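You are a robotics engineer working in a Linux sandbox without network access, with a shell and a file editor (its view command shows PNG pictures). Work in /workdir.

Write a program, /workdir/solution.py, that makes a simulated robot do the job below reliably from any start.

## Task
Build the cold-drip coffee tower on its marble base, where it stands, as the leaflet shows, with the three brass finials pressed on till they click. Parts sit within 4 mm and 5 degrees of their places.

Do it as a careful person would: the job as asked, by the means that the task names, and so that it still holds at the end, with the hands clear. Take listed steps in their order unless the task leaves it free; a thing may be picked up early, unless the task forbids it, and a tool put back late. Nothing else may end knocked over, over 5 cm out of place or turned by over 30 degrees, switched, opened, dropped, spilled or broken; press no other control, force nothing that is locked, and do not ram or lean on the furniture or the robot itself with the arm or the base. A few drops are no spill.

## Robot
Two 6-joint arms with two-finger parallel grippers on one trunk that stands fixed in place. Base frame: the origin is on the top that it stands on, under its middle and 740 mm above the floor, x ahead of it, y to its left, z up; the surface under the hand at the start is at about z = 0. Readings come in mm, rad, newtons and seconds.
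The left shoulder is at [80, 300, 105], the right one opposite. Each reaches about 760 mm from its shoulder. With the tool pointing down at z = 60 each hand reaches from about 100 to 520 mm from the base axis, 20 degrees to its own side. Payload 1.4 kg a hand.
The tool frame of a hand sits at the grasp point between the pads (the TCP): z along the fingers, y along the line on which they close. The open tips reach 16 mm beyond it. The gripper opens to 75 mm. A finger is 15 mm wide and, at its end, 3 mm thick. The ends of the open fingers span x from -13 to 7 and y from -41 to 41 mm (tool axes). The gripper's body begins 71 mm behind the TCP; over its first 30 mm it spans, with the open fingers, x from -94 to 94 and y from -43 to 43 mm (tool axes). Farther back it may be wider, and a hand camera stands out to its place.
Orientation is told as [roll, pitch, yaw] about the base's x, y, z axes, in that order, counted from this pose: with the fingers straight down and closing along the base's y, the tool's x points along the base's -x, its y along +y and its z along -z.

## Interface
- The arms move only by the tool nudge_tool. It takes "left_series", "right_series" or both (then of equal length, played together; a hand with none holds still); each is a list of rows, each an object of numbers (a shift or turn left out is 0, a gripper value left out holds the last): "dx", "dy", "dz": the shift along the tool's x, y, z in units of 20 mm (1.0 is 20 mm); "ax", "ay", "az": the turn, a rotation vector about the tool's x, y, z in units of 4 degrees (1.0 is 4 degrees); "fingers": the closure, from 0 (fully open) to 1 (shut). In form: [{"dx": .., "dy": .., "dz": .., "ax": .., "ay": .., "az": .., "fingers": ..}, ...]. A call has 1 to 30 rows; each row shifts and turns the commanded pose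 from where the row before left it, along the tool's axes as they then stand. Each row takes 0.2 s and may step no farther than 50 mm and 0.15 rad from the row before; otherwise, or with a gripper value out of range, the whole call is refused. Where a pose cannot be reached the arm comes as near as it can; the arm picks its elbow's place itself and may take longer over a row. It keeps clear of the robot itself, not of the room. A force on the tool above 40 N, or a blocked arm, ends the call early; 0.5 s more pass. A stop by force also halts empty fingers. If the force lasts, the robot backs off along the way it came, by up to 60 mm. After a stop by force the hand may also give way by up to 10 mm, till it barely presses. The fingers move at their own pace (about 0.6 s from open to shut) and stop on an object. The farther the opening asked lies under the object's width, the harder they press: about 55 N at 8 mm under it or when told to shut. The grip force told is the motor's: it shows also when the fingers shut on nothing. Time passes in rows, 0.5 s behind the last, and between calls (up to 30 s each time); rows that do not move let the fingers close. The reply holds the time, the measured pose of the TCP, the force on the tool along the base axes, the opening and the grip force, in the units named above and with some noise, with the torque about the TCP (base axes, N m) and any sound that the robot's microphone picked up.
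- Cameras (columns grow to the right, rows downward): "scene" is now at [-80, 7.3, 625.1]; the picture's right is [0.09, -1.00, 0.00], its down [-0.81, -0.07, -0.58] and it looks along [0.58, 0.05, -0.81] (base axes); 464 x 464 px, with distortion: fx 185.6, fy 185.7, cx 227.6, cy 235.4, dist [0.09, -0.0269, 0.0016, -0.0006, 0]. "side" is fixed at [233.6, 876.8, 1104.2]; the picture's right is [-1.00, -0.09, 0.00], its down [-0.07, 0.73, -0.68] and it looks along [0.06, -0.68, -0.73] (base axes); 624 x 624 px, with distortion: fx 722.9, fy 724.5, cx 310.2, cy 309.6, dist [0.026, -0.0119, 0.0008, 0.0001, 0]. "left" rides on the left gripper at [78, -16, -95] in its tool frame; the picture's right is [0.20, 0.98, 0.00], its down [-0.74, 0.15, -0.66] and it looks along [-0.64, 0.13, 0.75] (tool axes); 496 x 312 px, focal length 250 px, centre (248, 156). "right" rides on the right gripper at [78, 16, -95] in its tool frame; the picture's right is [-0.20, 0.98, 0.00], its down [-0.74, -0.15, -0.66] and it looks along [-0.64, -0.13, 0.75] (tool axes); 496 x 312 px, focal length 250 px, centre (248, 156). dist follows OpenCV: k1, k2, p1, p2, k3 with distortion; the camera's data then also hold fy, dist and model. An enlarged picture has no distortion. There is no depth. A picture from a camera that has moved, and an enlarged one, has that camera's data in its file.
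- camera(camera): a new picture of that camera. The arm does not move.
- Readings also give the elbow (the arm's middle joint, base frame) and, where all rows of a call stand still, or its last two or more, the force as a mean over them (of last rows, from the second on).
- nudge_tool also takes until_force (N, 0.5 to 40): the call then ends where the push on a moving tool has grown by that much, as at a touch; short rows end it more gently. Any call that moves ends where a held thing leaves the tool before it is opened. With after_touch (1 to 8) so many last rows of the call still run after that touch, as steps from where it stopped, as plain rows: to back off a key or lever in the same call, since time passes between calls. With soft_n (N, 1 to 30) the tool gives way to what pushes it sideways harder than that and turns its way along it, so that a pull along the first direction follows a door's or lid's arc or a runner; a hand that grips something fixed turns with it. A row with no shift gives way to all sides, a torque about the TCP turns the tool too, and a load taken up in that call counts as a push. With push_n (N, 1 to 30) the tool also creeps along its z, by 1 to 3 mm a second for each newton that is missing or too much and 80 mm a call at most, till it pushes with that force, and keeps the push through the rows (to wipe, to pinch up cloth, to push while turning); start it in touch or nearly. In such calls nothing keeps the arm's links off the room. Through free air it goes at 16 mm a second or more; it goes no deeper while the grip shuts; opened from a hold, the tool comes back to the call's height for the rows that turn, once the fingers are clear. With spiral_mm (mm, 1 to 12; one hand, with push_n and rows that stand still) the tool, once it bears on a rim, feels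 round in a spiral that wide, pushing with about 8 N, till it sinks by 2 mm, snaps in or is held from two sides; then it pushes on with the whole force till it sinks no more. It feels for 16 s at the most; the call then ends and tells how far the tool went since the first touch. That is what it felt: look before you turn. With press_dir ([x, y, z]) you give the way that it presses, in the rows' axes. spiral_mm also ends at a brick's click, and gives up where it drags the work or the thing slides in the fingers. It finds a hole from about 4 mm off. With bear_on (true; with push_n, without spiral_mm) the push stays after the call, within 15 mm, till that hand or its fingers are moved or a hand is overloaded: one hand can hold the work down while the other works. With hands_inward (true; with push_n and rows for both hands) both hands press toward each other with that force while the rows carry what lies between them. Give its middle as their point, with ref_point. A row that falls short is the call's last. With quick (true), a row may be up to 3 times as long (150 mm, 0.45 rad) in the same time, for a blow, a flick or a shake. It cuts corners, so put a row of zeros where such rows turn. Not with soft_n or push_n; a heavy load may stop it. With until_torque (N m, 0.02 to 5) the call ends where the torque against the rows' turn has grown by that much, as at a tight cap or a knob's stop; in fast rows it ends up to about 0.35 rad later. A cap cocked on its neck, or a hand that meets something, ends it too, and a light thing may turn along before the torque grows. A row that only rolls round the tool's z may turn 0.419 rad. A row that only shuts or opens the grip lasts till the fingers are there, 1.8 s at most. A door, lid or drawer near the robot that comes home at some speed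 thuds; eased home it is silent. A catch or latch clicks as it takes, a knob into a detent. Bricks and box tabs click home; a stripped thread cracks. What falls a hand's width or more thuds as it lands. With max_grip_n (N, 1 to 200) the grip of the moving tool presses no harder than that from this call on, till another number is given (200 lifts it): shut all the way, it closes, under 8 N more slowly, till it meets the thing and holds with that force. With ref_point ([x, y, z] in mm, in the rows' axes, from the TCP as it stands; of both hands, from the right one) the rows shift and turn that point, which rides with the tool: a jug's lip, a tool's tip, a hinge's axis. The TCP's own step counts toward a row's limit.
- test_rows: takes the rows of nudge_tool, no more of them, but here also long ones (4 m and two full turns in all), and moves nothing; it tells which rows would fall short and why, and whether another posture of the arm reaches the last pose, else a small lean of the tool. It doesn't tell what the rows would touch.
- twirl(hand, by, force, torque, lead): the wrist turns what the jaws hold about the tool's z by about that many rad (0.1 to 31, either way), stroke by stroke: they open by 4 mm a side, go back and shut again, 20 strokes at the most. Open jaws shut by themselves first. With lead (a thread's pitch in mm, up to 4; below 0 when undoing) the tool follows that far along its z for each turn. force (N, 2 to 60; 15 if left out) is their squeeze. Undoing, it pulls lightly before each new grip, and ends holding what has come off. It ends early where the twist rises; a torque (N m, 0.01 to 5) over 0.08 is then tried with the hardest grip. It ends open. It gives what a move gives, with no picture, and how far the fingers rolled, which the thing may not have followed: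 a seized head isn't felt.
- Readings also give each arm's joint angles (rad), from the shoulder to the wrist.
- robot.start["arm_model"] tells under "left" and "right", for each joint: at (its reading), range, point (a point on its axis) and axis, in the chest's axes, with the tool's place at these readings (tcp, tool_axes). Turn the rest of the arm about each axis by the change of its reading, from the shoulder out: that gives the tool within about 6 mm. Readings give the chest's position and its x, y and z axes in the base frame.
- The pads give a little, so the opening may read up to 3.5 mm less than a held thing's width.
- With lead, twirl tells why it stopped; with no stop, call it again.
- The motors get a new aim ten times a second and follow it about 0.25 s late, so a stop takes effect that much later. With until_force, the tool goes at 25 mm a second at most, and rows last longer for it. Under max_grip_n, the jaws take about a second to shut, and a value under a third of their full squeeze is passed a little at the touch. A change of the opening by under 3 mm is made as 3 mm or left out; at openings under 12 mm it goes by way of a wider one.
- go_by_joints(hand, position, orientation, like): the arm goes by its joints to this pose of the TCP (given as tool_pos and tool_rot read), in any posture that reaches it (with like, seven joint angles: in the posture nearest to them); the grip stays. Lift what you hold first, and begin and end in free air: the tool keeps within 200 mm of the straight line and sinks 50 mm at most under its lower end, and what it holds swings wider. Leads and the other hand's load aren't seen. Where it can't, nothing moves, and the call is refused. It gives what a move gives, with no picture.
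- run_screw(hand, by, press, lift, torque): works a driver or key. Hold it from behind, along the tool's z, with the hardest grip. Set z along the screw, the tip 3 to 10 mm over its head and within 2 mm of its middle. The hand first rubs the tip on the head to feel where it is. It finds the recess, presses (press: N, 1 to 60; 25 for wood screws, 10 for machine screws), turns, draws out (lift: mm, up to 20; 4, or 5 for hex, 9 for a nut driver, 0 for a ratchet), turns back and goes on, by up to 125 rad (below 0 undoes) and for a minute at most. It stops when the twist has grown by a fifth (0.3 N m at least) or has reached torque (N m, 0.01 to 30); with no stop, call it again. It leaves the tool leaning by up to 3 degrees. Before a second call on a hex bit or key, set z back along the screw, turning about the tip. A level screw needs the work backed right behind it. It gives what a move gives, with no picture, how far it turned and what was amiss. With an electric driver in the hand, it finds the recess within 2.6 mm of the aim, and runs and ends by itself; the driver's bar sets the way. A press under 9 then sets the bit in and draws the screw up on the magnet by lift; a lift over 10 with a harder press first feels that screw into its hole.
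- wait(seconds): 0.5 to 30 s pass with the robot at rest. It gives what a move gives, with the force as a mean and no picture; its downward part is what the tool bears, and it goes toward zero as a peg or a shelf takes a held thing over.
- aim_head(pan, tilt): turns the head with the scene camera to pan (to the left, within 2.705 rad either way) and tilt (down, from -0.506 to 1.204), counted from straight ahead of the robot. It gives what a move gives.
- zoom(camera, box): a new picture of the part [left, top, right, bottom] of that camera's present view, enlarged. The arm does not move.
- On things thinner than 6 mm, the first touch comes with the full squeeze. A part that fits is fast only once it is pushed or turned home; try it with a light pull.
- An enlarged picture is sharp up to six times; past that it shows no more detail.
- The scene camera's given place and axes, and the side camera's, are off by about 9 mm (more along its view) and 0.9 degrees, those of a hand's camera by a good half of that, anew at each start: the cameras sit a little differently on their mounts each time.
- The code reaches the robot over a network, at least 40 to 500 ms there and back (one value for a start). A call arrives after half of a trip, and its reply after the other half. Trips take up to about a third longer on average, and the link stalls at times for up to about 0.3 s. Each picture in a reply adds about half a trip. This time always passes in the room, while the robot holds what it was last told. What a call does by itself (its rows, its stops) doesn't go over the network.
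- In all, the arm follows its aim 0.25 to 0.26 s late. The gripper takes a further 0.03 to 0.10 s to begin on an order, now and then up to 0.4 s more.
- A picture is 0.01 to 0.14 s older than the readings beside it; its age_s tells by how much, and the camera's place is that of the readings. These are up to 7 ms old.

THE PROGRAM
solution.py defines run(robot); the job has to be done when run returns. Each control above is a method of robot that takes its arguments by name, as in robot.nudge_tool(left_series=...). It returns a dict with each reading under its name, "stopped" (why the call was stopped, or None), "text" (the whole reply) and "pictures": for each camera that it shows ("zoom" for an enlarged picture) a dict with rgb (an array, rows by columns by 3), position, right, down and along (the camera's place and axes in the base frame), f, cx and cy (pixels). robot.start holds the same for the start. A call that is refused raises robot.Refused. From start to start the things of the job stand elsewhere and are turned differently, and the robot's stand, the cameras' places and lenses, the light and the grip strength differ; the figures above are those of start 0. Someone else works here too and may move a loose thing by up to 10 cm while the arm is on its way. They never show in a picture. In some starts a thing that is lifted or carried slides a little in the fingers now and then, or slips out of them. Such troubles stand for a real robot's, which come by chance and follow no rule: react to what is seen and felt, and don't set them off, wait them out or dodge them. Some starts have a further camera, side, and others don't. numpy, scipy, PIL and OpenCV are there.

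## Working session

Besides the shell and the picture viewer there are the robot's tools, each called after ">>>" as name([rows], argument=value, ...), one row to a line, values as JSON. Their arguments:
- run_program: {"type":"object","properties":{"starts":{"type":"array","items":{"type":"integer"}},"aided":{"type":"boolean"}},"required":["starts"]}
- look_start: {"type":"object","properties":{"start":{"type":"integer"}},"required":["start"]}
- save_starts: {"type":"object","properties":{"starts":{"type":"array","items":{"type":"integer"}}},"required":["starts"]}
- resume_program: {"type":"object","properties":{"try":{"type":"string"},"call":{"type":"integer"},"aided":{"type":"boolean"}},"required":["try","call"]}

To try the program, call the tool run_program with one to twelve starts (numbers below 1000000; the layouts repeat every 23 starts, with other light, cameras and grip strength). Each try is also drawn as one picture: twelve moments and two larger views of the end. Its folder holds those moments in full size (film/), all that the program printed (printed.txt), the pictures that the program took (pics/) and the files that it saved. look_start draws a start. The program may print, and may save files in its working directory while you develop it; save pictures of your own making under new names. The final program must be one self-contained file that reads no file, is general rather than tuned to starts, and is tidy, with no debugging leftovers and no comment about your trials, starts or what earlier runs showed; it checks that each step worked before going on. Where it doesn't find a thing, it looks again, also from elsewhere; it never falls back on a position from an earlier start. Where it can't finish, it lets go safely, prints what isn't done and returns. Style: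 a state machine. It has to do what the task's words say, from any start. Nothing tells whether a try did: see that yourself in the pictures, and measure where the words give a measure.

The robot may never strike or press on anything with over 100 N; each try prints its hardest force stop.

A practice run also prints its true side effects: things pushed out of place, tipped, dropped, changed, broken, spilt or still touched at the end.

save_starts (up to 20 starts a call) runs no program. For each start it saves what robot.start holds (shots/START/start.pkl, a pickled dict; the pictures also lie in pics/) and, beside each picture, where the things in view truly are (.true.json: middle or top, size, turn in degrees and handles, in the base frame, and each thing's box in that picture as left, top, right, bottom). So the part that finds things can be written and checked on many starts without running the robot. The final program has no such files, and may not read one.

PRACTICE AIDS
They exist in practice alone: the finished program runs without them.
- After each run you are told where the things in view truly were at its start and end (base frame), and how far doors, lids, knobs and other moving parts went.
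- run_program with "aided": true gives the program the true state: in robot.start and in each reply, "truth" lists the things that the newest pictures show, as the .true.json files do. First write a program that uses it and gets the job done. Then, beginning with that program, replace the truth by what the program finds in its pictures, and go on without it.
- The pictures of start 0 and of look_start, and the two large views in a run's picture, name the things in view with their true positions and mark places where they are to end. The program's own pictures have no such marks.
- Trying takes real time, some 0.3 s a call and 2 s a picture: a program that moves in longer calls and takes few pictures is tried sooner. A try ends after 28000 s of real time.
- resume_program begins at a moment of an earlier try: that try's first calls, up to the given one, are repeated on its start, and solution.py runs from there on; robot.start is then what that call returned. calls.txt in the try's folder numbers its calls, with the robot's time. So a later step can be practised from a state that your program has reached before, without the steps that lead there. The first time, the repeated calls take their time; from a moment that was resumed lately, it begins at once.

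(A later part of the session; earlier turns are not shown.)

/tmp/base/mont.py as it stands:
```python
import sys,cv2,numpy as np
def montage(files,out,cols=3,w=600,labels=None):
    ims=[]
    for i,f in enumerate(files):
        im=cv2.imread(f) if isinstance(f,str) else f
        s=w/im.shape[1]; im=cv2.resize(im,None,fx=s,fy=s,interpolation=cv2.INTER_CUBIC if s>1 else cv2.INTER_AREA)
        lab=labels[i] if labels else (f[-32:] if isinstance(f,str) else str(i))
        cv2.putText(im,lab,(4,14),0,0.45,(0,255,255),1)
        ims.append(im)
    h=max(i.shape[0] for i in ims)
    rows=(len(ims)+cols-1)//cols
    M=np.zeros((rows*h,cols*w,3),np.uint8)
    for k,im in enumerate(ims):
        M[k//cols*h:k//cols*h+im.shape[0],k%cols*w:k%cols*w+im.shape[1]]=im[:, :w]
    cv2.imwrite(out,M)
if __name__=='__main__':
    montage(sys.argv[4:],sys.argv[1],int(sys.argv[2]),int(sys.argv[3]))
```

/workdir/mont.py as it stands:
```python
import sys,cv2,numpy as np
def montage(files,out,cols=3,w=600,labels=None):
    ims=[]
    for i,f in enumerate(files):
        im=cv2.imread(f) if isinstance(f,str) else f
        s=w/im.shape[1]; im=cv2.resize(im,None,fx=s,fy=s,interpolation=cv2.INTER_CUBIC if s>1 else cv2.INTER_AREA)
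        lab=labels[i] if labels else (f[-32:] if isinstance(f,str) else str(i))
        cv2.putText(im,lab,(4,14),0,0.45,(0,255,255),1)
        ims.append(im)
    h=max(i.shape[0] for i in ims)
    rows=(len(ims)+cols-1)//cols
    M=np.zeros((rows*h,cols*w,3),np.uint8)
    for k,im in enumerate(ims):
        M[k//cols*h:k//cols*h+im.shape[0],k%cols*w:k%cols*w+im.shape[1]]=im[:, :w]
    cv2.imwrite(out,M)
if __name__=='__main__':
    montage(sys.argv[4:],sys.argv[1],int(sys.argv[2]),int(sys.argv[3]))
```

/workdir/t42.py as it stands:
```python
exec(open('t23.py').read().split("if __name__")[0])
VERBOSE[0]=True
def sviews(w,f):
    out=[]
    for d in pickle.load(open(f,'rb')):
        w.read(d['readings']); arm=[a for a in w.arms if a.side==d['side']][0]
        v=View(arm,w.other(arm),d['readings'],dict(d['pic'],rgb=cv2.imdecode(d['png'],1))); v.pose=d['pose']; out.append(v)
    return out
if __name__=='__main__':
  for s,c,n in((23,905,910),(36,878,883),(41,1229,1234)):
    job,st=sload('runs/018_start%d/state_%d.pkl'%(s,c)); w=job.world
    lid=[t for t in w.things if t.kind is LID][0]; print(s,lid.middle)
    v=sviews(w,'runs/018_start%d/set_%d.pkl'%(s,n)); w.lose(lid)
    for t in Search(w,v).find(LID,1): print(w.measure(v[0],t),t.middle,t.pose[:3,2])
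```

View /workdir/v/m1.png

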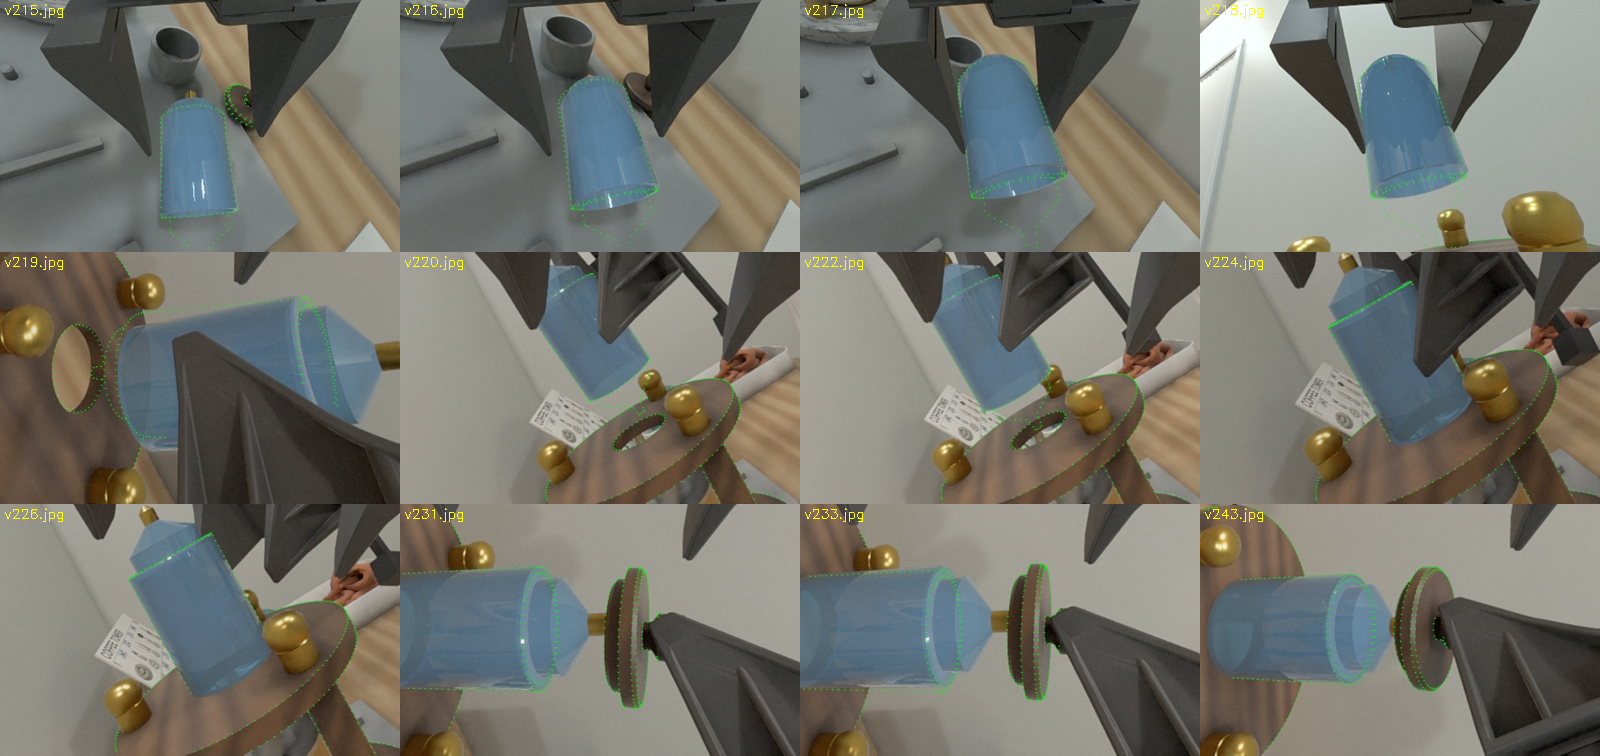

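```bash
cd /workdir; sed -n 1,75p runs/031_start190/log.txt | cut -c1-200; cat src/e_world.py; cat t33.py; cat dbg.py
```

```text
[RISE] t=0 cpu=0 call=0
[SURVEY] t=10 cpu=0 call=4
   set_58 16
   base? [430.  12.   8.] [np.float64(0.78), np.float64(0.78), np.float64(0.81), np.float64(0.74), np.float64(0.83)]
   base [425.01  -1.93   7.84] spin 0 [30.5  33.34]
   trial shelf [27, 20, 20, 20, 20] colour 0.44 (array([ 352., -277.,   26.]), array([0.  , 0.01, 1.  ]))
   trial shelf [27, 21, 21, 21, 21] colour 0.42 (array([356., 271.,  25.]), array([0.01, 0.  , 1.  ]))
   trial water tank [14, 9, 9, 8, 6, 7] colour 0.43 (array([ 475., -271.,   35.]), array([-0.27, -0.96,  0.01]))
   trial water tank [8, 8, 7, 7, 5, 8] colour 0.38 (array([ 469., -293.,   34.]), array([ 0.3 ,  0.95, -0.04]))
   trial water tank [15, 9, 9, 7, 6, 9] colour 0.49 (array([ 475., -271.,   35.]), array([-0.27, -0.96,  0.01]))
   trial water tank [8, 8, 6, 6, 4, 9] colour 0.49 (array([ 479., -266.,   29.]), array([-0.35, -0.92,  0.17]))
   trial brew cup [20, 20, 21, 21, 11] colour 0.47 (array([505., 254.,  58.]), array([-0.  , -0.01,  1.  ]))
   trial long post [31, 23, 13, 12, 6] colour 0.67 (array([304., 141.,  79.]), array([0.01, 0.  , 1.  ]))
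   trial long post [25, 18, 9, 10, 12] colour 0.64 (array([412., 140.,  79.]), array([ 0.01, -0.  ,  1.  ]))
   trial long post [25, 18, 12, 8, 8] colour 0.64 (array([358., 140.,  79.]), array([ 0.01, -0.  ,  1.  ]))
   trial short post [31, 23, 17, 13, 11] colour 0.71 (array([ 303., -144.,   72.]), array([0.01, 0.  , 1.  ]))
   trial short post [21, 13, 12, 7, 8] colour 0.59 (array([ 411., -145.,   71.]), array([0.01, 0.01, 1.  ]))
   trial short post [24, 17, 12, 9, 8] colour 0.57 (array([ 357., -144.,   71.]), array([0., 0., 1.]))
   trial carafe [22, 19, 18, 15, 19] colour 0.25 (array([504., 159.,  53.]), array([ 0.02, -0.02,  1.  ]))
   holder lid 0
   holder lid 8.599371088427048
   trial lid [19, 19, 19, 19, 19] colour 0.62 (array([ 569., -240.,   18.]), array([ 0.19, -0.01,  0.98]))
   trial filter disc [27, 27, 27, 27, 27] colour 0.55 (array([500., 365.,  33.]), array([-0.,  0.,  1.]))
   holder drip screen 0
   holder drip screen 6.881842052218173
   trial drip screen [5, 4, 4, 3, 3] colour 0.33 (array([ 296., -345.,   18.]), array([ 0.05, -0.15,  0.99]))
   trial drip screen [5, 4, 4, 3, 4] colour 0.32 (array([ 436., -339.,   27.]), array([-0.11, -0.27,  0.96]))
   trial drip screen [5, 4, 4, 4, 2] colour 0.31 (array([ 304., -184.,   19.]), array([-0.17,  0.  ,  0.99]))
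   trial drip screen [6, 4, 7, 6, 7] colour 0.29 (array([ 62., 371.,  15.]), array([0.3 , 0.19, 0.93]))
   trial finial [12, 17, 13, 17, 10, 5] colour 0.75 (array([205., -98.,  12.]), array([0.09, 0.99, 0.15]))
   trial finial [17, 17, 17, 17, 17] colour 0.73 (array([296.,  54.,  22.]), array([-0.04,  0.06,  1.  ]))
   trial finial [13, 13, 12, 13, 9, 7] colour 0.67 (array([245.,  22.,  12.]), array([-0.77, -0.63,  0.09]))
   trial finial [15, 15, 15, 12, 11, 3] colour 0.40 (array([204., -98.,  12.]), array([0.08, 0.99, 0.11]))
   trial finial [10, 9, 11, 9, 7] colour 0.44 (array([244.,  24.,   9.]), array([ 0.51,  0.74, -0.44]))
   trial finial [6, 6, 7, 7, 6] colour 0.30 (array([248.,  26.,   8.]), array([-0.02,  0.01,  1.  ]))
   v001 l lock 0.78 carafe:0.70 shelf:0.81 long:0.81 long:0.84 lid:0.78 long:0.85 brew:0.76 finial:0.85
   v002 l lock 0.77 carafe:0.67 shelf:0.85 long:0.82 lid:0.69 long:0.85 long:0.85 brew:0.75 short:0.81 finial:0.80
   v003 l lock 0.76 carafe:0.66 shelf:0.80 long:0.84 long:0.81 long:0.84 brew:0.75 filter:0.87
   v004 l lock 0.83 shelf:0.84 filter:0.85 brew:0.80
   v005 l lock 0.77 shelf:0.84 carafe:0.69 filter:0.86 brew:0.78 finial:0.70 long:0.87 finial:0.83
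   v006 l lock 0.81 shelf:0.84 filter:0.86 long:0.87 finial:0.79 long:0.87 long:0.87 finial:0.86 carafe:0.70
   v007 l lock 0.81 shelf:0.85 long:0.82 shelf:0.84 short:0.79 short:0.78 carafe:0.68 short:0.76 lid:0.74 long:0.80 long:0.83 finial:0.77 finial:0.86 water:0.76 filter:0.86 brew:0.83
   v008 l lock 0.77 shelf:0.80 short:0.82 lid:0.72 short:0.77 short:0.79 long:0.83 water:0.77 long:0.87 finial:0.84 finial:0.79 long:0.87 finial:0.81 carafe:0.68 shelf:0.79
   v009 r lock 0.8 lid:0.80 short:0.86 short:0.86 water:0.75 short:0.87 carafe:0.69 shelf:0.76 finial:0.83
   v010 r lock 0.8 shelf:0.80 short:0.87 short:0.87 short:0.87 carafe:0.79 long:0.82 long:0.79 long:0.80 finial:0.77 filter:0.81 finial:0.74 brew:0.75
   v011 r lock 0.8 shelf:0.84 lid:0.76 water:0.76 short:0.87 finial:0.78 short:0.89 short:0.88 carafe:0.65
   v012 r lock 0.78 shelf:0.84 lid:0.80 water:0.68 short:0.89
   v013 r lock 0.81 shelf:0.83 water:0.79
   v014 r lock 0.86 shelf:0.86
   v015 r lock 0.79 shelf:0.85 shelf:0.84 carafe:0.70 long:0.84 long:0.82 short:0.82 long:0.82 finial:0.82 short:0.77 short:0.83 brew:0.76 finial:0.84 finial:0.78 lid:0.80 filter:0.83
   v016 r lock 0.78 shelf:0.82 carafe:0.68 long:0.84 long:0.69 long:0.82 short:0.89 finial:0.70 short:0.84 short:0.88 finial:0.82 brew:0.84 finial:0.78
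   set_111 16
   holder drip screen 12.720139721507712
   holder drip screen 7.3153587115073755
   trial drip screen [16, 16, 7, 9, 9] colour 0.39 (array([ 503., -344.,   17.]), array([0.05, 0.01, 1.  ]))
   trial drip screen [15, 16, 15, 16, 16] colour 0.32 (array([ 504., -344.,   17.]), array([0.04, 0.  , 1.  ]))
   trial drip screen [6, 6, 0, 4, 4] colour 0.28 (array([ 381., -178.,   26.]), array([-0.04, -0.17,  0.99]))
   trial drip screen [4, 4, 4, 5, 4] colour 0.26 (array([ 469., -352.,   31.]), array([0.32, 0.41, 0.85]))
   v017 l lock 0.79 drip:0.83
   v018 l lock 0.8 
   v019 l lock 0.77 
   v020 l lock 0.74 
   v021 l lock 0.83 
   v022 l lock 0.86 
   v023 l lock 0.77 
   v024 l lock 0.79 
   v025 r lock 0.82 
   v026 r lock 0.78 
   v027 r lock 0.81 drip:0.77
   v028 r lock 0.78 drip:0.79
   v029 r lock 0.8 drip:0.73
   v030 r lock 0.79 drip:0.83
   v031 r lock 0.81 
   v032 r lock 0.83 
[CHOOSE] t=282 cpu=80 call=111
# ------------------------------------------------------------------------------------------------- world model

class Body:
    """A thing with a pose: in the base frame, or in the tool's frame while an arm holds it.

    sure tells that it has been seen closely enough to know which way it lies.
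    """

    def __init__(self, kind, local, slots):
        self.kind, self.local, self.slots, self.holder = kind, local, slots, None
        self.sure = True

    @property
    def pose(self):
        return self.holder.tool() @ self.local if self.holder else self.local

    @property
    def middle(self):
        return along(self.pose, self.kind.height / 2)


class World:
    """A Kalman filter over the errors of both arms and the poses of all things."""
    MODEL_ERROR = spread(0.15, 0.1 * DEG)
    SCENE_ERROR = spread(1, 0.3 * DEG)
    LEAST_SUPPORT, GOOD_SUPPORT = 0.6, 0.72

    def __init__(self, reply):
        self.arms, self.things, self.bodies = [Arm('left'), Arm('right')], [], []
        self.covariance = np.zeros((0, 0))
        self.base = self.mat = None
        self.readings, self.uncharted = reply, []
        for arm in self.arms:
            arm.read(reply)
            arm.slots = self.new_slots(np.diag(arm.ERROR_SIZES ** 2))
            arm.camera = self.new_body(None, arm.camera_mount, spread(7, 0.45 * DEG), holder=arm)
            arm.fingers = self.new_body(None, pose(), spread(0.01, 1e-5), holder=arm)

    def new_slots(self, covariance):
        self.covariance = block_diag(self.covariance, covariance)
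        return np.arange(len(self.covariance) - len(covariance), len(self.covariance))

    def new_body(self, kind, T, covariance, **ties):
        body = Body(kind, T, self.new_slots(covariance))
        self.bodies.append(body)
        self.put(body, T, covariance, **ties)
        return body

    def add(self, kind, T, covariance, anchor=None):
        self.things.append(self.new_body(kind, T, covariance, anchor=anchor))
        return self.things[-1]

    def put(self, body, T, covariance, holder=None, anchor=None):
        """Gives a body a new pose, known that well in its holder's frame, from its anchor or else on its own."""
        tie = np.zeros((6, len(self.covariance)))
        if anchor:
            tie = transfer(anchor.pose[:3, 3], T[:3, 3]) @ self.sensitivity(anchor)
        body.local, body.holder = T, holder
        shared = tie @ self.covariance
        self.covariance[body.slots], self.covariance[:, body.slots] = shared, shared.T
        self.covariance[np.ix_(body.slots, body.slots)] = shared @ tie.T + covariance

    def lose(self, thing):
        """Gives up a thing that is not where it was; it may be anywhere in a box round that place."""
        self.things.remove(thing)
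        top = MAT_TOP + max(thing.kind.height, thing.kind.radius)
        self.uncharted.append(thing.middle * [1, 1, 0] + np.array([(-130, -130, -top), (130, 130, top)]))

    def loosen(self, body, covariance):
        """Doubts a body's pose by a covariance in the base frame's axes."""
        axes = self.sensitivity(body)[:, body.slots]
        self.covariance[np.ix_(body.slots, body.slots)] += axes.T @ covariance @ axes

    def strain(self, arm):
        """Allows for a touch, which bends the arm and may shift what it holds."""
        play = arm.slots[arm.PLAY]
        self.covariance[play, play] += (2 * arm.ERROR_SIZES[arm.PLAY]) ** 2
        if arm.held:
            self.loosen(arm.held, spread(0.5, 0.7 * DEG))

    def other(self, arm):
        return self.arms[arm is self.arms[0]]

    def read(self, reply):
        """Takes in new readings; as far as an arm has moved, its play is no longer known."""
        self.readings = reply
        for arm in self.arms:
            before = arm.q
            arm.read(reply)
            kept = math.exp(-max(norm(arm.q - before) - 0.004, 0) / 0.15)
            play = arm.slots[arm.PLAY]
            arm.errors[arm.PLAY] *= kept
            self.covariance[play] *= kept
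            self.covariance[:, play] *= kept
            self.covariance[play, play] += (1 - kept ** 2) * arm.ERROR_SIZES[arm.PLAY] ** 2

    def sensitivity(self, body):
        """The twist of a body in the base frame for each of the filter's unknowns."""
        matrix = np.zeros((6, len(self.covariance)))
        matrix[:, body.slots] = np.eye(6)
        if body.holder:
            tool = body.holder.tool()
            matrix[:, body.slots] = block_diag(tool[:3, :3], tool[:3, :3])
            matrix[:, body.holder.slots] = transfer(tool[:3, 3], body.pose[:3, 3]) @ body.holder.sensitivity()
        return matrix

    def relative(self, body, observer):
        """The same for the twist of a body as another body sees it."""
        return self.sensitivity(body) - transfer(observer.pose[:3, 3], body.pose[:3, 3]) @ self.sensitivity(observer)

    def doubt(self, body, observer):
        """How far the foot of a body may be off sideways, as another body sees it."""
        matrix = self.relative(body, observer)[:2]
        return math.sqrt(np.linalg.eigvalsh(matrix @ self.covariance @ matrix.T).max())

    def correct(self, matrix, fit, error):
        """The filter's update for a fit of matrix @ unknowns, which has this error beyond its noise."""
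        damping = np.linalg.inv(np.eye(6) + fit.information @ error)
        information, shared = damping @ fit.information, self.covariance @ matrix.T
        gain = shared @ np.linalg.inv(np.eye(6) + information @ matrix @ shared)
        change = gain @ damping @ fit.evidence
        self.covariance -= gain @ information @ shared.T
        self.covariance = (self.covariance + self.covariance.T) / 2
        for arm in self.arms:
            arm.errors += change[arm.slots]
        for body in self.bodies:
            body.local = twist(body.local, change[body.slots])

    def hidden_test(self, view, spared=()):
        """A function that tells which points the arms and the things, but for the spared ones, hide in this view."""
        hiders = [Placed(thing.kind, thing.pose) for thing in self.things if thing not in spared]

        def hidden(points):
            result = view.other_arm.hides(view.eye, points, own=False)
            if view.arm.fingers not in spared:
                result |= view.own_arm.hides(view.eye, points, own=True)
            for hider in hiders:
                result |= hider.hides(view.eye, points)
            return result
        return hidden

    def fit(self, view, kind, T, spared, covariance, least=12):
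        """Searches a view for a shape near a pose and fits it there; None where less than least edge points show."""
        hidden = self.hidden_test(view, spared)
        outline = Outline(view, kind, T, hidden)
        if len(outline) < least:
            return None
        return fit_edges([(view, hidden)], kind, T, covariance, outline.search(covariance))

    def measure(self, view, body, leeway=None):
        """Corrects the filter by a body's edges. Returns their support, or None where too little of it shows.

        If the body isn't as it should be, it is sought as far off as the covariance leeway allows, round its own pose
        and round those that it may have instead.
        """
        view.pose = view.arm.camera.pose
        matrix = self.relative(body, view.arm.camera)
        covariance = matrix @ self.covariance @ matrix.T + self.MODEL_ERROR
        fit = self.fit(view, body.kind, body.pose, [body], covariance)
        if fit and leeway is not None:
            tries = [(body.pose, self.LEAST_SUPPORT)]
            if not body.holder:
                tries += [(T, self.LEAST_SUPPORT) for T in body.kind.reversals(body.pose)]
            elif body.holder is view.arm and fit.support < self.GOOD_SUPPORT and fit.count > 40:
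                tries = [(T, self.GOOD_SUPPORT) for T in self.slides(view, body)] + tries
            for T, least in tries:
                wide = self.fit(view, body.kind, T, [body], covariance + leeway)
                if wide and wide.support > max(fit.support + 0.1, least):
                    dbg('   WIDE', body.kind.name, round(fit.support, 2), round(wide.support, 2), wide.step[:3].round(1), (wide.step[3:] / DEG).round(1), dbg_twist(body.pose, T))  #dbg
                    body.local, fit = body.local @ inverse(body.pose) @ T, wide
                    self.loosen(body, leeway)
        if fit and fit.support >= self.LEAST_SUPPORT:
            self.correct(self.relative(body, view.arm.camera), fit, self.MODEL_ERROR)
            view.pose = view.arm.camera.pose
            if body.kind is SHELF and leeway is not None and not body.holder:
                self.respin(view, body)
        return fit and fit.support

    def slides(self, view, part):
        """The poses that suit the view best for a part that has slid or swung a long way between the fingers."""
        sights, tool = [(view, self.hidden_test(view, [part]))], view.arm.tool()
        swings, slides = grid(np.arange(-70, 71, 7) * DEG, np.arange(-60, 61, 10))
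        poses = tool @ pose(R=turn(1, swings)) @ part.local @ pose(slides[:, None] * UP)
        pad_heights = apply(inverse(poses), along(tool, 4)[None])[:, 0, 2]
        poses = poses[(pad_heights > -12) & (pad_heights < part.kind.height + 12)]
        shifts = np.transpose(grid(np.linspace(-8, 8, 7), [0], np.linspace(-8, 8, 7))) @ tool[:3, :3].T
        matches = np.array([edge_match(sights, part.kind, T, shifts, 1.5) for T in poses]).reshape(-1, len(shifts))
        return [shifted(poses[i], shifts[np.argmax(matches[i])]) for i in np.argsort(-matches.max(1))[:4]]

    def respin(self, view, shelf):
        """Turns a shelf if its small holes, which count for little in its outline, clearly show elsewhere."""
        sights, spins = [(view, self.hidden_test(view))], pose(R=turn(2, FINE_SPINS))
        matches = np.array([edge_match(sights, SHELF_HOLES, T, np.zeros((1, 3)), 1)[0] for T in shelf.pose @ spins])
        best = np.argmax(matches)
        if abs(FINE_SPINS[best]) > 3 * DEG and matches[best] > max(7, 2.5 * np.roll(matches, -best)[4:-3].max()):
            dbg('   RESPIN', FINE_SPINS[best] / DEG, matches[best])  #dbg
            shelf.local = shelf.local @ spins[best]
            self.loosen(shelf, spread(0.5, 3 * DEG))
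            self.measure(view, shelf)

    def measure_fingers(self, view):
        """Tells the camera's place on the hand from the outline of the fingers, and whether that has worked."""
        view.arm.fingers.kind = finger_kind(view.arm.opening)
        matrix = self.relative(view.arm.fingers, view.arm.camera)
        covariance = matrix @ self.covariance @ matrix.T + self.MODEL_ERROR
        for _ in range(12):
            fit = self.fit(view, view.arm.fingers.kind, view.arm.tool(), [view.arm.fingers], covariance)
            if fit and fit.support > 0.75:
                self.correct(matrix, fit, self.MODEL_ERROR)
                return True
        return False

    def lock(self, view):
        """Corrects the arm by the whole scene; where that is farther off than expected, its errors are doubted anew."""
        arm, origin = view.arm, self.base.pose
        view.pose = arm.camera.pose
        still = [thing for thing in self.things if not thing.holder]
        scene = Kind('scene', [Placed(thing.kind, inverse(origin) @ thing.pose) for thing in still])
        matrix, anew = self.relative(self.base, arm.camera), np.diag(np.square(0.4 * arm.ERROR_SIZES))
        covariance = matrix @ self.covariance @ matrix.T + self.SCENE_ERROR
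        fit = self.fit(view, scene, origin, still, covariance, 60)
        if fit and fit.support < self.LEAST_SUPPORT:
            tie = matrix[:, arm.slots]
            wide = self.fit(view, scene, origin, still, covariance + tie @ anew @ tie.T, 150)
            if wide and wide.support > max(fit.support + 0.12, 0.55):
                self.covariance[np.ix_(arm.slots, arm.slots)] += anew
                fit = wide
                dbg('   RELOCK', wide.support, wide.step)  #dbg
        if fit and fit.support > 0.52:
            self.correct(matrix, fit, self.SCENE_ERROR)
        view.pose = arm.camera.pose
        view.locked = fit and round(fit.support, 2)  #dbg

    def observe(self, view, things, leeway=None):
        """Measures things in one view, those that fill most of it first. Returns the support for each that shows.

        leeway tells for some of them how far they may have been displaced.
        """
        self.lock(view)
        sizes = {thing: len(Outline(view, thing.kind, thing.pose, self.hidden_test(view, [thing]), 10))
                 for thing in things}
        order = sorted((thing for thing in things if sizes[thing] > 5), key=sizes.get, reverse=True)
        supports = {thing: self.measure(view, thing, (leeway or {}).get(thing)) for thing in order}
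        return {thing: support for thing, support in supports.items() if support is not None}

    def revisit(self, views):
        """Yields earlier views with the arms as they then stood."""
        now = self.readings
        for view in views:
            self.read(view.readings)
            yield view
            view.maps.clear()
        self.read(now)


exec(open('t23.py').read().split("if __name__")[0])
KINDS={k.name:k for k in (BASE,MAT,CARAFE,LONG_POST,SHORT_POST,SHELF,CUP,TANK,FILTER,SCREEN,LID,FINIAL)}
def vload(f):
    d=pickle.load(open(f,'rb')); w=World(d['readings'])
    for a,(q,e,o) in zip(w.arms,d['arms']): a.q,a.errors,a.opening=q,e,o
    w.flags={}
    for name,T,held,meas in d['things']:
        b=Body(KINDS[name],T,None); w.things.append(b); w.flags[b]=(held,meas)
    arm=[a for a in w.arms if a.side==d['side']][0]
    v=View(arm,w.other(arm),d['readings'],dict(d['pic'],rgb=cv2.imdecode(d['png'],1))); v.pose=d['pose']
    return w,v
HOLES=Kind('holes',SHELF.shape[1:])
def curve(w,v,t,blur=1):
    spins=np.arange(-60,60,2)
    sight=[(v,w.hidden_test(v))]
    return spins,np.array([Search.edge_match(sight,HOLES,t.pose@pose(R=turn(2,s*DEG)),np.zeros((1,3)),blur)[0] for s in spins])
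if __name__=='__main__':
  for run in sys.argv[1:]:
    state=None;step=''
    for l in open('runs/018_start%s/log.txt'%run):
        if l[0]=='[': state=l.split(']')[0][1:]
        if ' cost ' in l: step=l[:11]
        if l.startswith('   v') and 'shelf' in step and state in('REACH','GRASP','CARRY','SEAT'):
            w,v=vload('runs/018_start%s/%s.pkl'%(run,l.split()[0]))
            sh=[t for t in w.things if t.kind is SHELF]
            t=min(sh,key=lambda t:min(norm(t.middle-a.tool()[:3,3]) for a in w.arms)-1000*w.flags[t][0])
            t0=time.process_time(); s,c=curve(w,v,t); b=np.argmax(c)
            print(run,step,state,l.split()[0],v.arm.side[0],'best',s[b],'%.1f'%c[b],'at0 %.1f'%c[29:32].max(),'second %.1f'%c[np.abs((s-s[b]+60)%120-60)>7].max(),'cpu %.1f'%(time.process_time()-t0))


# ---- development hooks
import pickle, time, os, traceback
np.set_printoptions(suppress=True, linewidth=200, precision=2)
DBG = {'calls': 0, 'views': 0, 'truth': [], 'log': open('log.txt', 'w')}
def dbg(*a):
    print(*a, file=DBG['log'], flush=True)
def dbg_twist(A, B):
    d = between(A, B); return '%s %s' % (d[:3].round(1), (d[3:] / DEG).round(1))
def dbg_call(hands, control, arguments, reply):
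    DBG['calls'] += 1
    known = ('time', 'left_', 'right_', 'left joints allow', 'right joints allow', 'chest', 'head pan', 'stops so', 'stopped', 'text', 'pictures', 'truth')
    odd = {k: v for k, v in reply.items() if not k.startswith(known)}
    if reply['stopped'] or odd or 'push_n' in arguments:
        dbg('   !!', reply['stopped'], odd, [l for l in reply['text'].split('\n') if not l.startswith(known)][:6])
        if 'rows' in DBG:
            with open('rows_%d.pkl' % DBG['calls'], 'wb') as f: pickle.dump((DBG['rows'], [a.q for a in hands.world.arms], reply['text']), f)
def dbg_state(job, state):
    w = job.world
    dbg('[%s] t=%.0f cpu=%.0f call=%d' % (state.name, w.readings['time'], time.process_time(), DBG['calls']))
    if state in (State.CHOOSE, State.SEAT, State.RECOVER):
        robot = job.robot; job.hands.robot = job.robot = None
        readings, w.readings = w.readings, {k: v for k, v in w.readings.items() if k != 'pictures'}
        with open('state_%d.pkl' % DBG['calls'], 'wb') as f: DbgPickler(f).dump((job, state.name))
        job.hands.robot = job.robot = robot; w.readings = readings
    if STOP and eval(STOP): raise KeyError('stop')
class DbgPickler(pickle.Pickler):
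    def persistent_id(self, o):
        if isinstance(o, (Kind, type)):
            for k, v in globals().items():
                if v is o: return k
        return None
class DbgUnpickler(pickle.Unpickler):
    def persistent_load(self, k): return globals()[k]
def dbg_draw(world, view, things, scale=1.5):
    im = cv2.resize((255 * (view.picture['rgb'][:, :, ::-1] / 255) ** 0.7).astype(np.uint8), None, fx=scale, fy=scale, interpolation=cv2.INTER_CUBIC)
    for t in things:
        o = Outline(view, t.kind, t.pose, world.hidden_test(view, [t]), 7)
        for p in (o.pixels + 0.5) * scale - 0.5: cv2.circle(im, (int(p[0] * 16), int(p[1] * 16)), 10, (0, 255, 0), -1, cv2.LINE_AA, 4)
    return im[::-1, ::-1]
def dbg_pack(view):
    return dict(side=view.arm.side, pose=view.pose, pic={k: v for k, v in view.picture.items() if k != 'rgb'}, png=cv2.imencode('.png', view.picture['rgb'])[1],
                readings={k: v for k, v in view.readings.items() if k != 'pictures'})
def dbg_views(views):
    with open('set_%d.pkl' % DBG['calls'], 'wb') as f: pickle.dump([dbg_pack(v) for v in views], f)
    dbg('   set_%d' % DBG['calls'], len(views))
def dbg_view(world, view, things, supports):
    DBG['views'] += 1
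    cv2.imwrite('v%03d.jpg' % DBG['views'], dbg_draw(world, view, things))
    with open('v%03d.pkl' % DBG['views'], 'wb') as f:
        pickle.dump(dict(dbg_pack(view), things=[(t.kind.name, t.pose, t.holder is not None, t in things) for t in world.things],
                         arms=[(a.q, a.errors.copy(), a.opening) for a in world.arms]), f)
    dbg('   v%03d' % DBG['views'], view.arm.side[0], 'lock', getattr(view, 'locked', None), ' '.join('%s:%.2f' % (t.kind.name.split()[0], s) for t, s in supports.items()))
STOP = ''
def run(robot):
    try:
        if RESUME:
            with open(RESUME, 'rb') as f: job, state = DbgUnpickler(f).load()
            job.hands.robot = job.robot = robot; DBG['calls'] = int(RESUME.split('_')[-1][:-4])
            job.run(State[state])
        else:
            Job(robot).run()
    except Exception:
        dbg(traceback.format_exc()); print(traceback.format_exc()[-300:])
```

```bash
cd /workdir; cat src/d_view.py; sed -n 900,1243p runs/031_start190/log.txt | grep -v "steer\|aim\|push" | cut -c1-170 | sed -n 150,215p
```

```text
# ---------------------------------------------------------------------------------------------------- pictures

OPPONENT_COLOURS = np.array([[0.33, 0.34, 0.33], [0.7, 0, -0.7], [-0.5, 1, -0.5]], np.float32)
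FINE_SHIFTS = np.transpose(grid(*[np.linspace(-1.5, 1.5, 3)] * 3))
FINE_SPINS = np.arange(-60, 60, 2) * DEG


class View:
    """One picture of a hand camera, with the readings that go with it."""

    def __init__(self, arm, other, readings, picture):
        self.arm, self.readings, self.picture, self.pose = arm, readings, picture, arm.camera.pose
        self.own_arm, self.other_arm = copy(arm), copy(other)
        self.image = cv2.GaussianBlur(picture['rgb'].astype(np.float32), (0, 0), 0.7) @ OPPONENT_COLOURS.T
        self.size = np.array(self.image.shape[1::-1])
        self.focal, self.centre = picture['f'], np.array([picture['cx'], picture['cy']]) - 0.5
        self.grain = max(0.6, float(np.median(norm(self.image[:, 2:] - self.image[:, :-2]))) / 2)
        self.maps = {}

    @property
    def eye(self):
        return self.pose[:3, 3]

    def project(self, points):
        """Pixels and depths of points."""
        local = (points - self.eye) @ self.pose[:3, :3]
        return self.centre + self.focal * local[..., :2] / np.maximum(local[..., 2:], 1), local[..., 2]

    def rays(self, pixels):
        return np.c_[(pixels - self.centre) / self.focal, np.ones(len(pixels))] @ self.pose[:3, :3].T

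    def frames(self, points, border=3):
        pixels, depth = self.project(points)
        return (depth > 15) & (pixels > border).all(-1) & (pixels < self.size - 1 - border).all(-1)

    def flow(self, points):
        """Pixels moved for each mm that the points move: n x 2 x 3."""
        axes, (pixels, depth) = self.pose[:3, :3].T, self.project(points)
        return (self.focal * axes[:2] - (pixels - self.centre)[:, :, None] * axes[2]) / depth[:, None, None]

    def peaks(self, pixels, normals, reach):
        """The offsets and strengths of the edges that cross the lines along the normals."""
        steps = np.arange(-reach - 2, reach + 3)
        lines = pixels[:, None] + steps[:, None] * normals[:, None]
        aside = (normals[:, ::-1] * [1, -1])[:, None]
        colours = np.mean([cv2.remap(self.image, (lines + k * aside).astype(np.float32), None, cv2.INTER_LINEAR,
                                     borderMode=cv2.BORDER_REPLICATE) for k in (-2, -0.7, 0.7, 2)], 0)
        slope = norm(colours[:, 2:] - colours[:, :-2]) / 2
        before, here, after = slope[:, :-2], slope[:, 1:-1], slope[:, 2:]
        top = (here > before) & (here >= after)
        offsets = steps[2:-2] + np.where(top, (before - after) / np.minimum(2 * (before - 2 * here + after), -1e-6), 0)
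        return offsets, top * here ** 4 / (here ** 4 + (1.8 * self.grain) ** 4) * np.minimum(here / 20, 1) ** 0.4

    def edge_maps(self, blur):
        """For eight directions, how much more edge there is at each pixel than round about it, in per cent."""
        if not self.maps:
            dx, dy = (cv2.Sobel(self.image, cv2.CV_32F, k, 1 - k, scale=1 / 8) for k in (1, 0))
            slopes = [norm(math.cos(a) * dx + math.sin(a) * dy) for a in np.arange(8) * math.pi / 8]
            edges = np.array([np.maximum(slopes[k] - 1.5 * slopes[k - 4], 0) ** 2 for k in range(8)])
            self.maps[0] = np.uint8(100 * edges / (edges + (1.8 * self.grain) ** 2))
        if blur not in self.maps:
            maps = [cv2.GaussianBlur(np.float32(edge), (0, 0), blur) for edge in self.maps[0]]
            maps = [edge - cv2.blur(edge, (8 * blur + 7,) * 2) for edge in maps]
            self.maps[blur] = np.pad(np.int8(np.rint(maps)), ((0, 0), (1, 1), (1, 1)))
        return self.maps[blur]

    def lookup(self, maps, layers, pixels):
        """Values of maps that have an empty border, which stands for all that is outside the picture."""
        x, y = np.moveaxis(np.clip(pixels + 1.5, 0, self.size + 1).astype(np.int32), -1, 0)
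        return maps[layers, y, x].astype(np.float32)


def power_of_two(blur):
    return int(2 ** np.clip(round(math.log2(blur)), 0, 3))


def direction_layers(normals):
    return np.rint(np.arctan2(normals[..., 1], normals[..., 0]) * 8 / math.pi).astype(int) % 8


class Outline:
    """The edge points that a thing of this kind and pose shows in a view, and how they move with its twist."""

    def __init__(self, view, kind, T, hidden, pitch=5):
        local_eye = apply(inverse(T), view.eye[None])[0]
        rows = kind.edges(local_eye, pitch / view.focal)
        rows = rows[view.frames(apply(T, rows[:, :3]))]
        rows = rows[~kind.hides(local_eye, rows[:, :3])]
        rows = rows[~hidden(apply(T, rows[:, :3]))]
        self.view, self.points = view, apply(T, rows[:, :3])
        self.pixels, depth = view.project(self.points)
        self.scale = view.focal / depth
        flow = view.flow(self.points)
        tangents = unit(np.einsum('nij,nj->ni', flow, rows[:, 3:] @ T[:3, :3].T))
        self.normals = tangents[:, ::-1] * [-1, 1]
        self.drift = flow @ motion(self.points, T[:3, 3])
        self.jacobian = np.einsum('ni,nij->nj', self.normals, self.drift)

    def __len__(self):
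        return len(self.points)

    def doubt(self, covariance):
        """How many pixels the edges may be off."""
        return math.sqrt(np.mean(np.sum(self.jacobian @ covariance * self.jacobian, 1)))

    def search(self, covariance):
        """The twist, among those that the covariance allows, that lays the outline best on the picture's edges."""
        root, doubt = np.linalg.cholesky(covariance), self.doubt(covariance)
        some = slice(0, None, 1 + len(self) // 300)
        layers, count = direction_layers(self.normals[some]), int(np.clip(200 * doubt, 1500, 5000))
        best, width = np.zeros((1, 6)), 1.4
        while width * doubt > 1.5:
            blur = power_of_two(width * doubt / 6)
            tries = best[CHANCE.integers(len(best), size=count)] + width * CHANCE.standard_normal((count, 6))
            tries[:len(best)] = best
            pixels = self.pixels[some] + np.tensordot(tries @ root.T, self.drift[some], (1, 2))
            score = self.view.lookup(self.view.edge_maps(blur), layers, pixels).mean(1)
            best = tries[np.argsort(np.sum(tries ** 2, 1) * 0.004 * score.max() - score)[:count // 75]]
            width *= 0.45
        return root @ best[0]

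    def equations(self, peaks, step, looseness):
        """Information matrix and vector for the twist, and the edges' support, when the outline moves by step."""
        offsets, strengths = peaks
        noise = np.hypot(0.8, 0.15 * self.scale)
        misses = (offsets - (self.jacobian @ step)[:, None]) / (looseness * noise)[:, None]
        near = strengths * np.exp(-0.5 * misses ** 2)
        total = near.sum(1)
        found, belief = np.sum(near * offsets, 1) / np.maximum(total, 1e-9), total / (total + 0.12)
        weighted = self.jacobian.T * (belief / noise ** 2 * min(1, 60 / len(self)))
        return weighted @ self.jacobian, weighted @ found, belief.mean()

    def peaks(self, looseness):
        reach = int(3 * looseness * math.hypot(0.8, 0.15 * self.scale.max())) + 1
        return self.view.peaks(self.pixels, self.normals, reach)


def edge_match(sights, kind, T, shifts, blur):
    """How well a thing's edges lie on those of the views, blurred by so many mm, for each of the shifts."""
    total, count = np.zeros(len(shifts)), 30
    for view, hidden in sights:
        outline = Outline(view, kind, T, hidden, 6)
        maps = view.edge_maps(power_of_two(blur * view.focal / norm(view.eye - T[:3, 3])))
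        pixels = outline.pixels + np.tensordot(shifts, outline.drift[..., :3], (1, 2))
        total += view.lookup(maps, direction_layers(outline.normals), pixels).sum(1)
        count += len(outline)
    return total / count


@dataclass
class Fit:
    """The twist that lays a thing on its edges in pictures, as information about that twist."""
    step: np.ndarray
    information: np.ndarray
    evidence: np.ndarray
    support: float
    count: int


def fit_edges(sights, kind, T, covariance, step):
    """Fits a thing's pose to its edges. sights pairs each view with a test for hidden points; None if too few show."""
    prior = np.linalg.inv(covariance)
    for looseness in (2.5, 1.6, 1, 1):
        outlines = [Outline(view, kind, twist(T, step), hidden) for view, hidden in sights]
        outlines = [outline for outline in outlines if len(outline) > 11]
        if not outlines:
            return None
        peaks, extra = [outline.peaks(looseness) for outline in outlines], np.zeros(6)
        counts = [len(outline) for outline in outlines]
        for _ in range(3):
            matrices, vectors, supports = zip(*(o.equations(p, extra, looseness) for o, p in zip(outlines, peaks)))
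            information, evidence = sum(matrices), sum(vectors)
            extra = np.linalg.solve(information + prior, evidence - prior @ step)
        evidence = evidence + information @ step
        step = step + extra
    return Fit(step, information, evidence, np.average(supports, weights=counts), sum(counts))


SETBACK water tank the part has slid in the fingers
[RECOVER] t=2338 cpu=387 call=1151
   v315 l lock 0.85 water:0.65
[CARRY] t=2346 cpu=388 call=1155
   WIDE water tank 0.6 0.72 [ -0.6  -3.6 -12.9] [4.7 0.1 0.1] [0. 0. 0.] [0. 0. 0.]
   v316 l lock None water:0.72 mat:0.86
[SEAT] t=2352 cpu=390 call=1158
   WIDE water tank 0.28 0.68 [ 10.1 -11.9  14.2] [-5.1  1.   0. ] [0. 0. 0.] [0. 0. 0.]
   v317 l lock None water:0.68 mat:0.86
   v318 r lock 0.78 mat:0.85
   offset [  8.9 -10.5  18.1] [-4.7  0.9 -0.2] F [-0.12 -0.43 -1.14] doubt 1.45
[RELEASE] t=2366 cpu=392 call=1167
   !! None {'heard': 'thud'} ['heard: thud']
[CHECK] t=2371 cpu=392 call=1170
   v319 l lock 0.62 water:0.74 mat:0.85
   v320 r lock 0.77 mat:0.84
   offset [-0.9  0.9 -6.4] [ 5.5 -0.1  0. ] F [ 0.01 -0.55  0.14] doubt 1.35
[CHOOSE] t=2372 cpu=393 call=1173
water tank left cost 1.7 slant 70 from [ 194. -217.   48.] [-0.  -0.1  1. ] rest False
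[REACH] t=2372 cpu=394 call=1173
   v321 l lock 0.38 water:0.29
SETBACK water tank the part is not where it was
[RECOVER] t=2381 cpu=395 call=1176
[CHOOSE] t=2381 cpu=395 call=1176
[FIND] t=2381 cpu=395 call=1176
   set_1177 0
   set_1228 16
   trial water tank [22, 15, 22, 8, 13, 15] colour 0.54 (array([176., -70.,  28.]), array([ 0.07, -1.  ,  0.  ]))
   v322 l lock 0.77 
   v323 l lock 0.78 
   v324 l lock 0.76 
   v325 l lock 0.83 
   v326 l lock 0.87 
   v327 l lock 0.83 
   v328 l lock 0.78 
   v329 l lock 0.76 water:0.84
   v330 r lock 0.77 
   v331 r lock 0.74 water:0.69
   v332 r lock 0.77 water:0.73
   v333 r lock 0.81 
   v334 r lock 0.87 
   v335 r lock 0.79 
   v336 r lock 0.76 water:0.82
   v337 r lock 0.74 water:0.75
[CHOOSE] t=2495 cpu=414 call=1228
water tank right cost 3.0 slant 65 from [176. -69.  26.] [ 0.06 -1.    0.  ] rest False
[REACH] t=2495 cpu=415 call=1228
   v338 r lock 0.79 water:0.87
[GRASP] t=2514 cpu=416 call=1231
   v339 r lock 0.82 water:0.85
   gap 55.8 for 56
   v340 r lock 0.78 water:0.85
   in hand [ 1.   1.1 -1.4] [-0.7 -1.6  0.7] gap 55.8
[CARRY] t=2527 cpu=417 call=1239
   v341 r lock None water:0.84
   v342 l lock 0.72 water:0.74 shelf:0.72
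   offset [-6.4 -4.4 38.9] [-1.7  2.4 -0.5] F [ 0.02  0.26 -0.49] doubt 0.48
[SEAT] t=2546 cpu=419 call=1246
   v343 r lock None water:0.85
   v344 l lock 0.72 water:0.73 shelf:0.73
   offset [-0.5 -2.2 34.7] [-0.6  0.4 -0.4] F [0.49 0.56 0.09] doubt 0.44
   v345 r lock 0.85 water:0.84 shelf:0.81
   v346 l lock 0.77 water:0.70 shelf:0.83
   offset [ 0.3 -0.8  0. ] [-0.1 -0.2 -0. ] F [ 0.9   0.4  -0.07] doubt 0.37
[RELEASE] t=2563 cpu=423 call=1259
[CHECK] t=2570 cpu=423 call=1262
```

```bash
cd /workdir; sed -n 75,112p runs/031_start190/log.txt | cut -c1-200; grep -n "water" runs/031_start190/log.txt | sed -n 1,45p | cut -c1-160 | tail -32; ls runs/031_start190/set_*; grep -l "set_" t*.py
```

```text
[CHOOSE] t=282 cpu=80 call=111
[FIND] t=282 cpu=80 call=111
   v033 r lock 0.77 
   set_115 1
   trial water tank [6, 6, 5, 3, 7] colour 0.36 (array([ 446., -259.,   65.]), array([0.  , 0.29, 0.96]))
   trial water tank [10, 3, 11, 8, 6, 10] colour 0.29 (array([ 429., -283.,   51.]), array([0.46, 0.89, 0.01]))
   trial water tank [16, 15, 8, 4, 4, 15] colour 0.27 (array([ 469., -294.,   33.]), array([ 0.3 ,  0.95, -0.01]))
   trial water tank [15, 9, 4, 4, 5, 16] colour 0.37 (array([ 468., -295.,   33.]), array([ 0.32,  0.95, -0.04]))
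   v034 r lock None 
[CHOOSE] t=302 cpu=87 call=115
[FIND] t=302 cpu=87 call=115
   v035 l lock 0.77 
   set_120 1
   trial finial [31, 31, 32, 22, 23] colour 0.53 (array([297.,  54.,  21.]), array([ 0.02, -0.03,  1.  ]))
   v036 l lock None 
[CHOOSE] t=318 cpu=89 call=120
[FIND] t=318 cpu=89 call=120
   v037 r lock 0.8 
   set_125 1
   trial finial [28, 28, 28, 28, 15, 12] colour 0.54 (array([204., -99.,  13.]), array([0.06, 0.99, 0.12]))
   v038 r lock None 
[CHOOSE] t=331 cpu=91 call=125
[FIND] t=331 cpu=91 call=125
   v039 l lock 0.77 
   set_130 1
   trial finial [29, 29, 29, 29, 13, 6] colour 0.53 (array([245.,  23.,  13.]), array([-0.79, -0.6 ,  0.13]))
   v040 l lock None 
[CHOOSE] t=344 cpu=92 call=130
[FIND] t=344 cpu=92 call=130
   v041 r lock 0.72 
   set_135 1
   holder drip screen 0
   holder drip screen 0
   trial drip screen [27, 12, 27, 10, 27] colour 0.23 (array([ 502., -344.,   19.]), array([0.01, 0.  , 1.  ]))
   v042 r lock None 
[CHOOSE] t=357 cpu=94 call=135
carafe left cost 0.7 slant 45 from [505. 159.  52.] [ 0.03 -0.02  1.  ] rest False
[REACH] t=357 cpu=95 call=135
82:   trial water tank [15, 9, 4, 4, 5, 16] colour 0.37 (array([ 468., -295.,   33.]), array([ 0.32,  0.95, -0.04]))
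113:   v043 l lock 0.74 carafe:0.73 marble:0.75 brew:0.80 long:0.87 lid:0.67 water:0.70 short:0.85 shelf:0.84
151:   v054 l lock 0.79 shelf:0.85 long:0.83 long:0.84 short:0.87 brew:0.79 short:0.84 short:0.86 water:0.49 long:0.87 shelf:0.80 lid:0.83
191:   v065 l lock 0.78 marble:0.80 long:0.84 long:0.83 shelf:0.83 short:0.87 brew:0.83 short:0.87 water:0.71 shelf:0.85
268:   v087 r lock 0.79 shelf:0.85 water:0.60 short:0.88 drip:0.75 short:0.87
406:   v125 r lock 0.66 water:0.73 lid:0.62
449:   v138 l lock 0.81 short:0.88 short:0.87 short:0.88 marble:0.72 water:0.80 lid:0.75
491:   v149 l lock 0.75 short:0.88 marble:0.64 long:0.85 short:0.87 water:0.64 lid:0.77
529:   v160 r lock 0.73 marble:0.76 short:0.87 carafe:0.75 long:0.78 water:0.64 lid:0.76 shelf:0.80
649:   v193 l lock 0.74 marble:0.71 finial:0.76 water:0.68 finial:0.82
733:water tank right cost 1.5 slant 75 from [ 466. -302.   35.] [ 0.29  0.96 -0.  ] rest False
735:   WIDE water tank 0.52 0.63 [-10.5   4.6  -8.6] [ 5.8 -1.7 -4.5] [0. 0. 0.] [0. 0. 0.]
736:   v215 r lock 0.5 water:0.63 lid:0.75
741:   v216 r lock 0.58 water:0.48
749:   v217 r lock None water:0.51
752:   v218 r lock 0.84 water:0.58 shelf:0.85
753:   v219 l lock 0.68 water:0.28 shelf:0.66
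755:   v220 l lock 0.79 shelf:0.84 water:0.67 short:0.83
760:   v221 r lock 0.83 water:0.57 shelf:0.87
761:   v222 l lock 0.79 shelf:0.83 water:0.68 short:0.85
770:   v223 r lock 0.85 shelf:0.87 water:0.58 short:0.81 short:0.87 short:0.87
771:   v224 l lock 0.76 water:0.72 shelf:0.83 short:0.83
775:   v225 r lock 0.74 shelf:0.86 water:0.71 short:0.88 short:0.89
776:   WIDE water tank 0.68 0.83 [-1.   0.8 -1.8] [ 1.2 -1.8 -0. ] [0. 0. 0.] [0. 0. 0.]
777:   v226 l lock 0.6 water:0.83 shelf:0.84 short:0.84
798:   v230 r lock 0.58 lid:0.80 water:0.58
799:   v231 l lock 0.62 lid:0.84 water:0.60 shelf:0.86
804:   v232 r lock 0.57 lid:0.80 water:0.57
805:   v233 l lock 0.59 lid:0.85 water:0.60 shelf:0.86
823:   v235 r lock 0.56 lid:0.80 water:0.54
824:   v236 l lock 0.6 lid:0.76 water:0.56 shelf:0.89
829:   v237 r lock 0.56 lid:0.78 water:0.57
runs/031_start190/set_111.pkl
runs/031_start190/set_115.pkl
runs/031_start190/set_1177.pkl
runs/031_start190/set_120.pkl
runs/031_start190/set_1228.pkl
runs/031_start190/set_125.pkl
runs/031_start190/set_130.pkl
runs/031_start190/set_135.pkl
runs/031_start190/set_58.pkl
runs/031_start190/set_928.pkl
runs/031_start190/set_991.pkl
t11.py
t30.py
t42.py
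t43.py
t58.py
```

```bash
cd /workdir; python mont.py v/m1.png 3 600 runs/031_start190/v033.jpg runs/031_start190/v034.jpg runs/031_start190/v215.jpg; cat t58.py
```

```text
exec(open('t42.py').read().split("if __name__=='__main__':\n  for s,c")[0])
exec(open('t33.py').read().split("HOLES=")[0].split("\n",1)[1]); VERBOSE[0]=True
job,st=sload('runs/021_start52/state_111.pkl'); w=job.world
tank=[t for t in w.things if t.kind is TANK][0]; print(tank.middle)
v=sviews(w,'runs/021_start52/set_115.pkl'); w.lose(tank)
for t in Search(w,v).find(TANK,1): print(w.measure(v[0],t),t.middle,t.pose[:3,2])
# second line of defence
job,st=sload('runs/021_start52/state_753.pkl'); w=job.world; tank=[t for t in w.things if t.kind is TANK][0]
d=pickle.load(open('runs/021_start52/v214.pkl','rb')); w.read(d['readings']); arm=w.arms[1]
v=View(arm,w.arms[0],d['readings'],dict(d['pic'],rgb=cv2.imdecode(d['png'],1))); w.loosen(tank,spread(2,1*DEG,0.5))
print({t.kind.name:s for t,s in w.observe(v,job.loose_parts(),{tank:NUDGE}).items()},tank.middle,tank.pose[:3,2])
```

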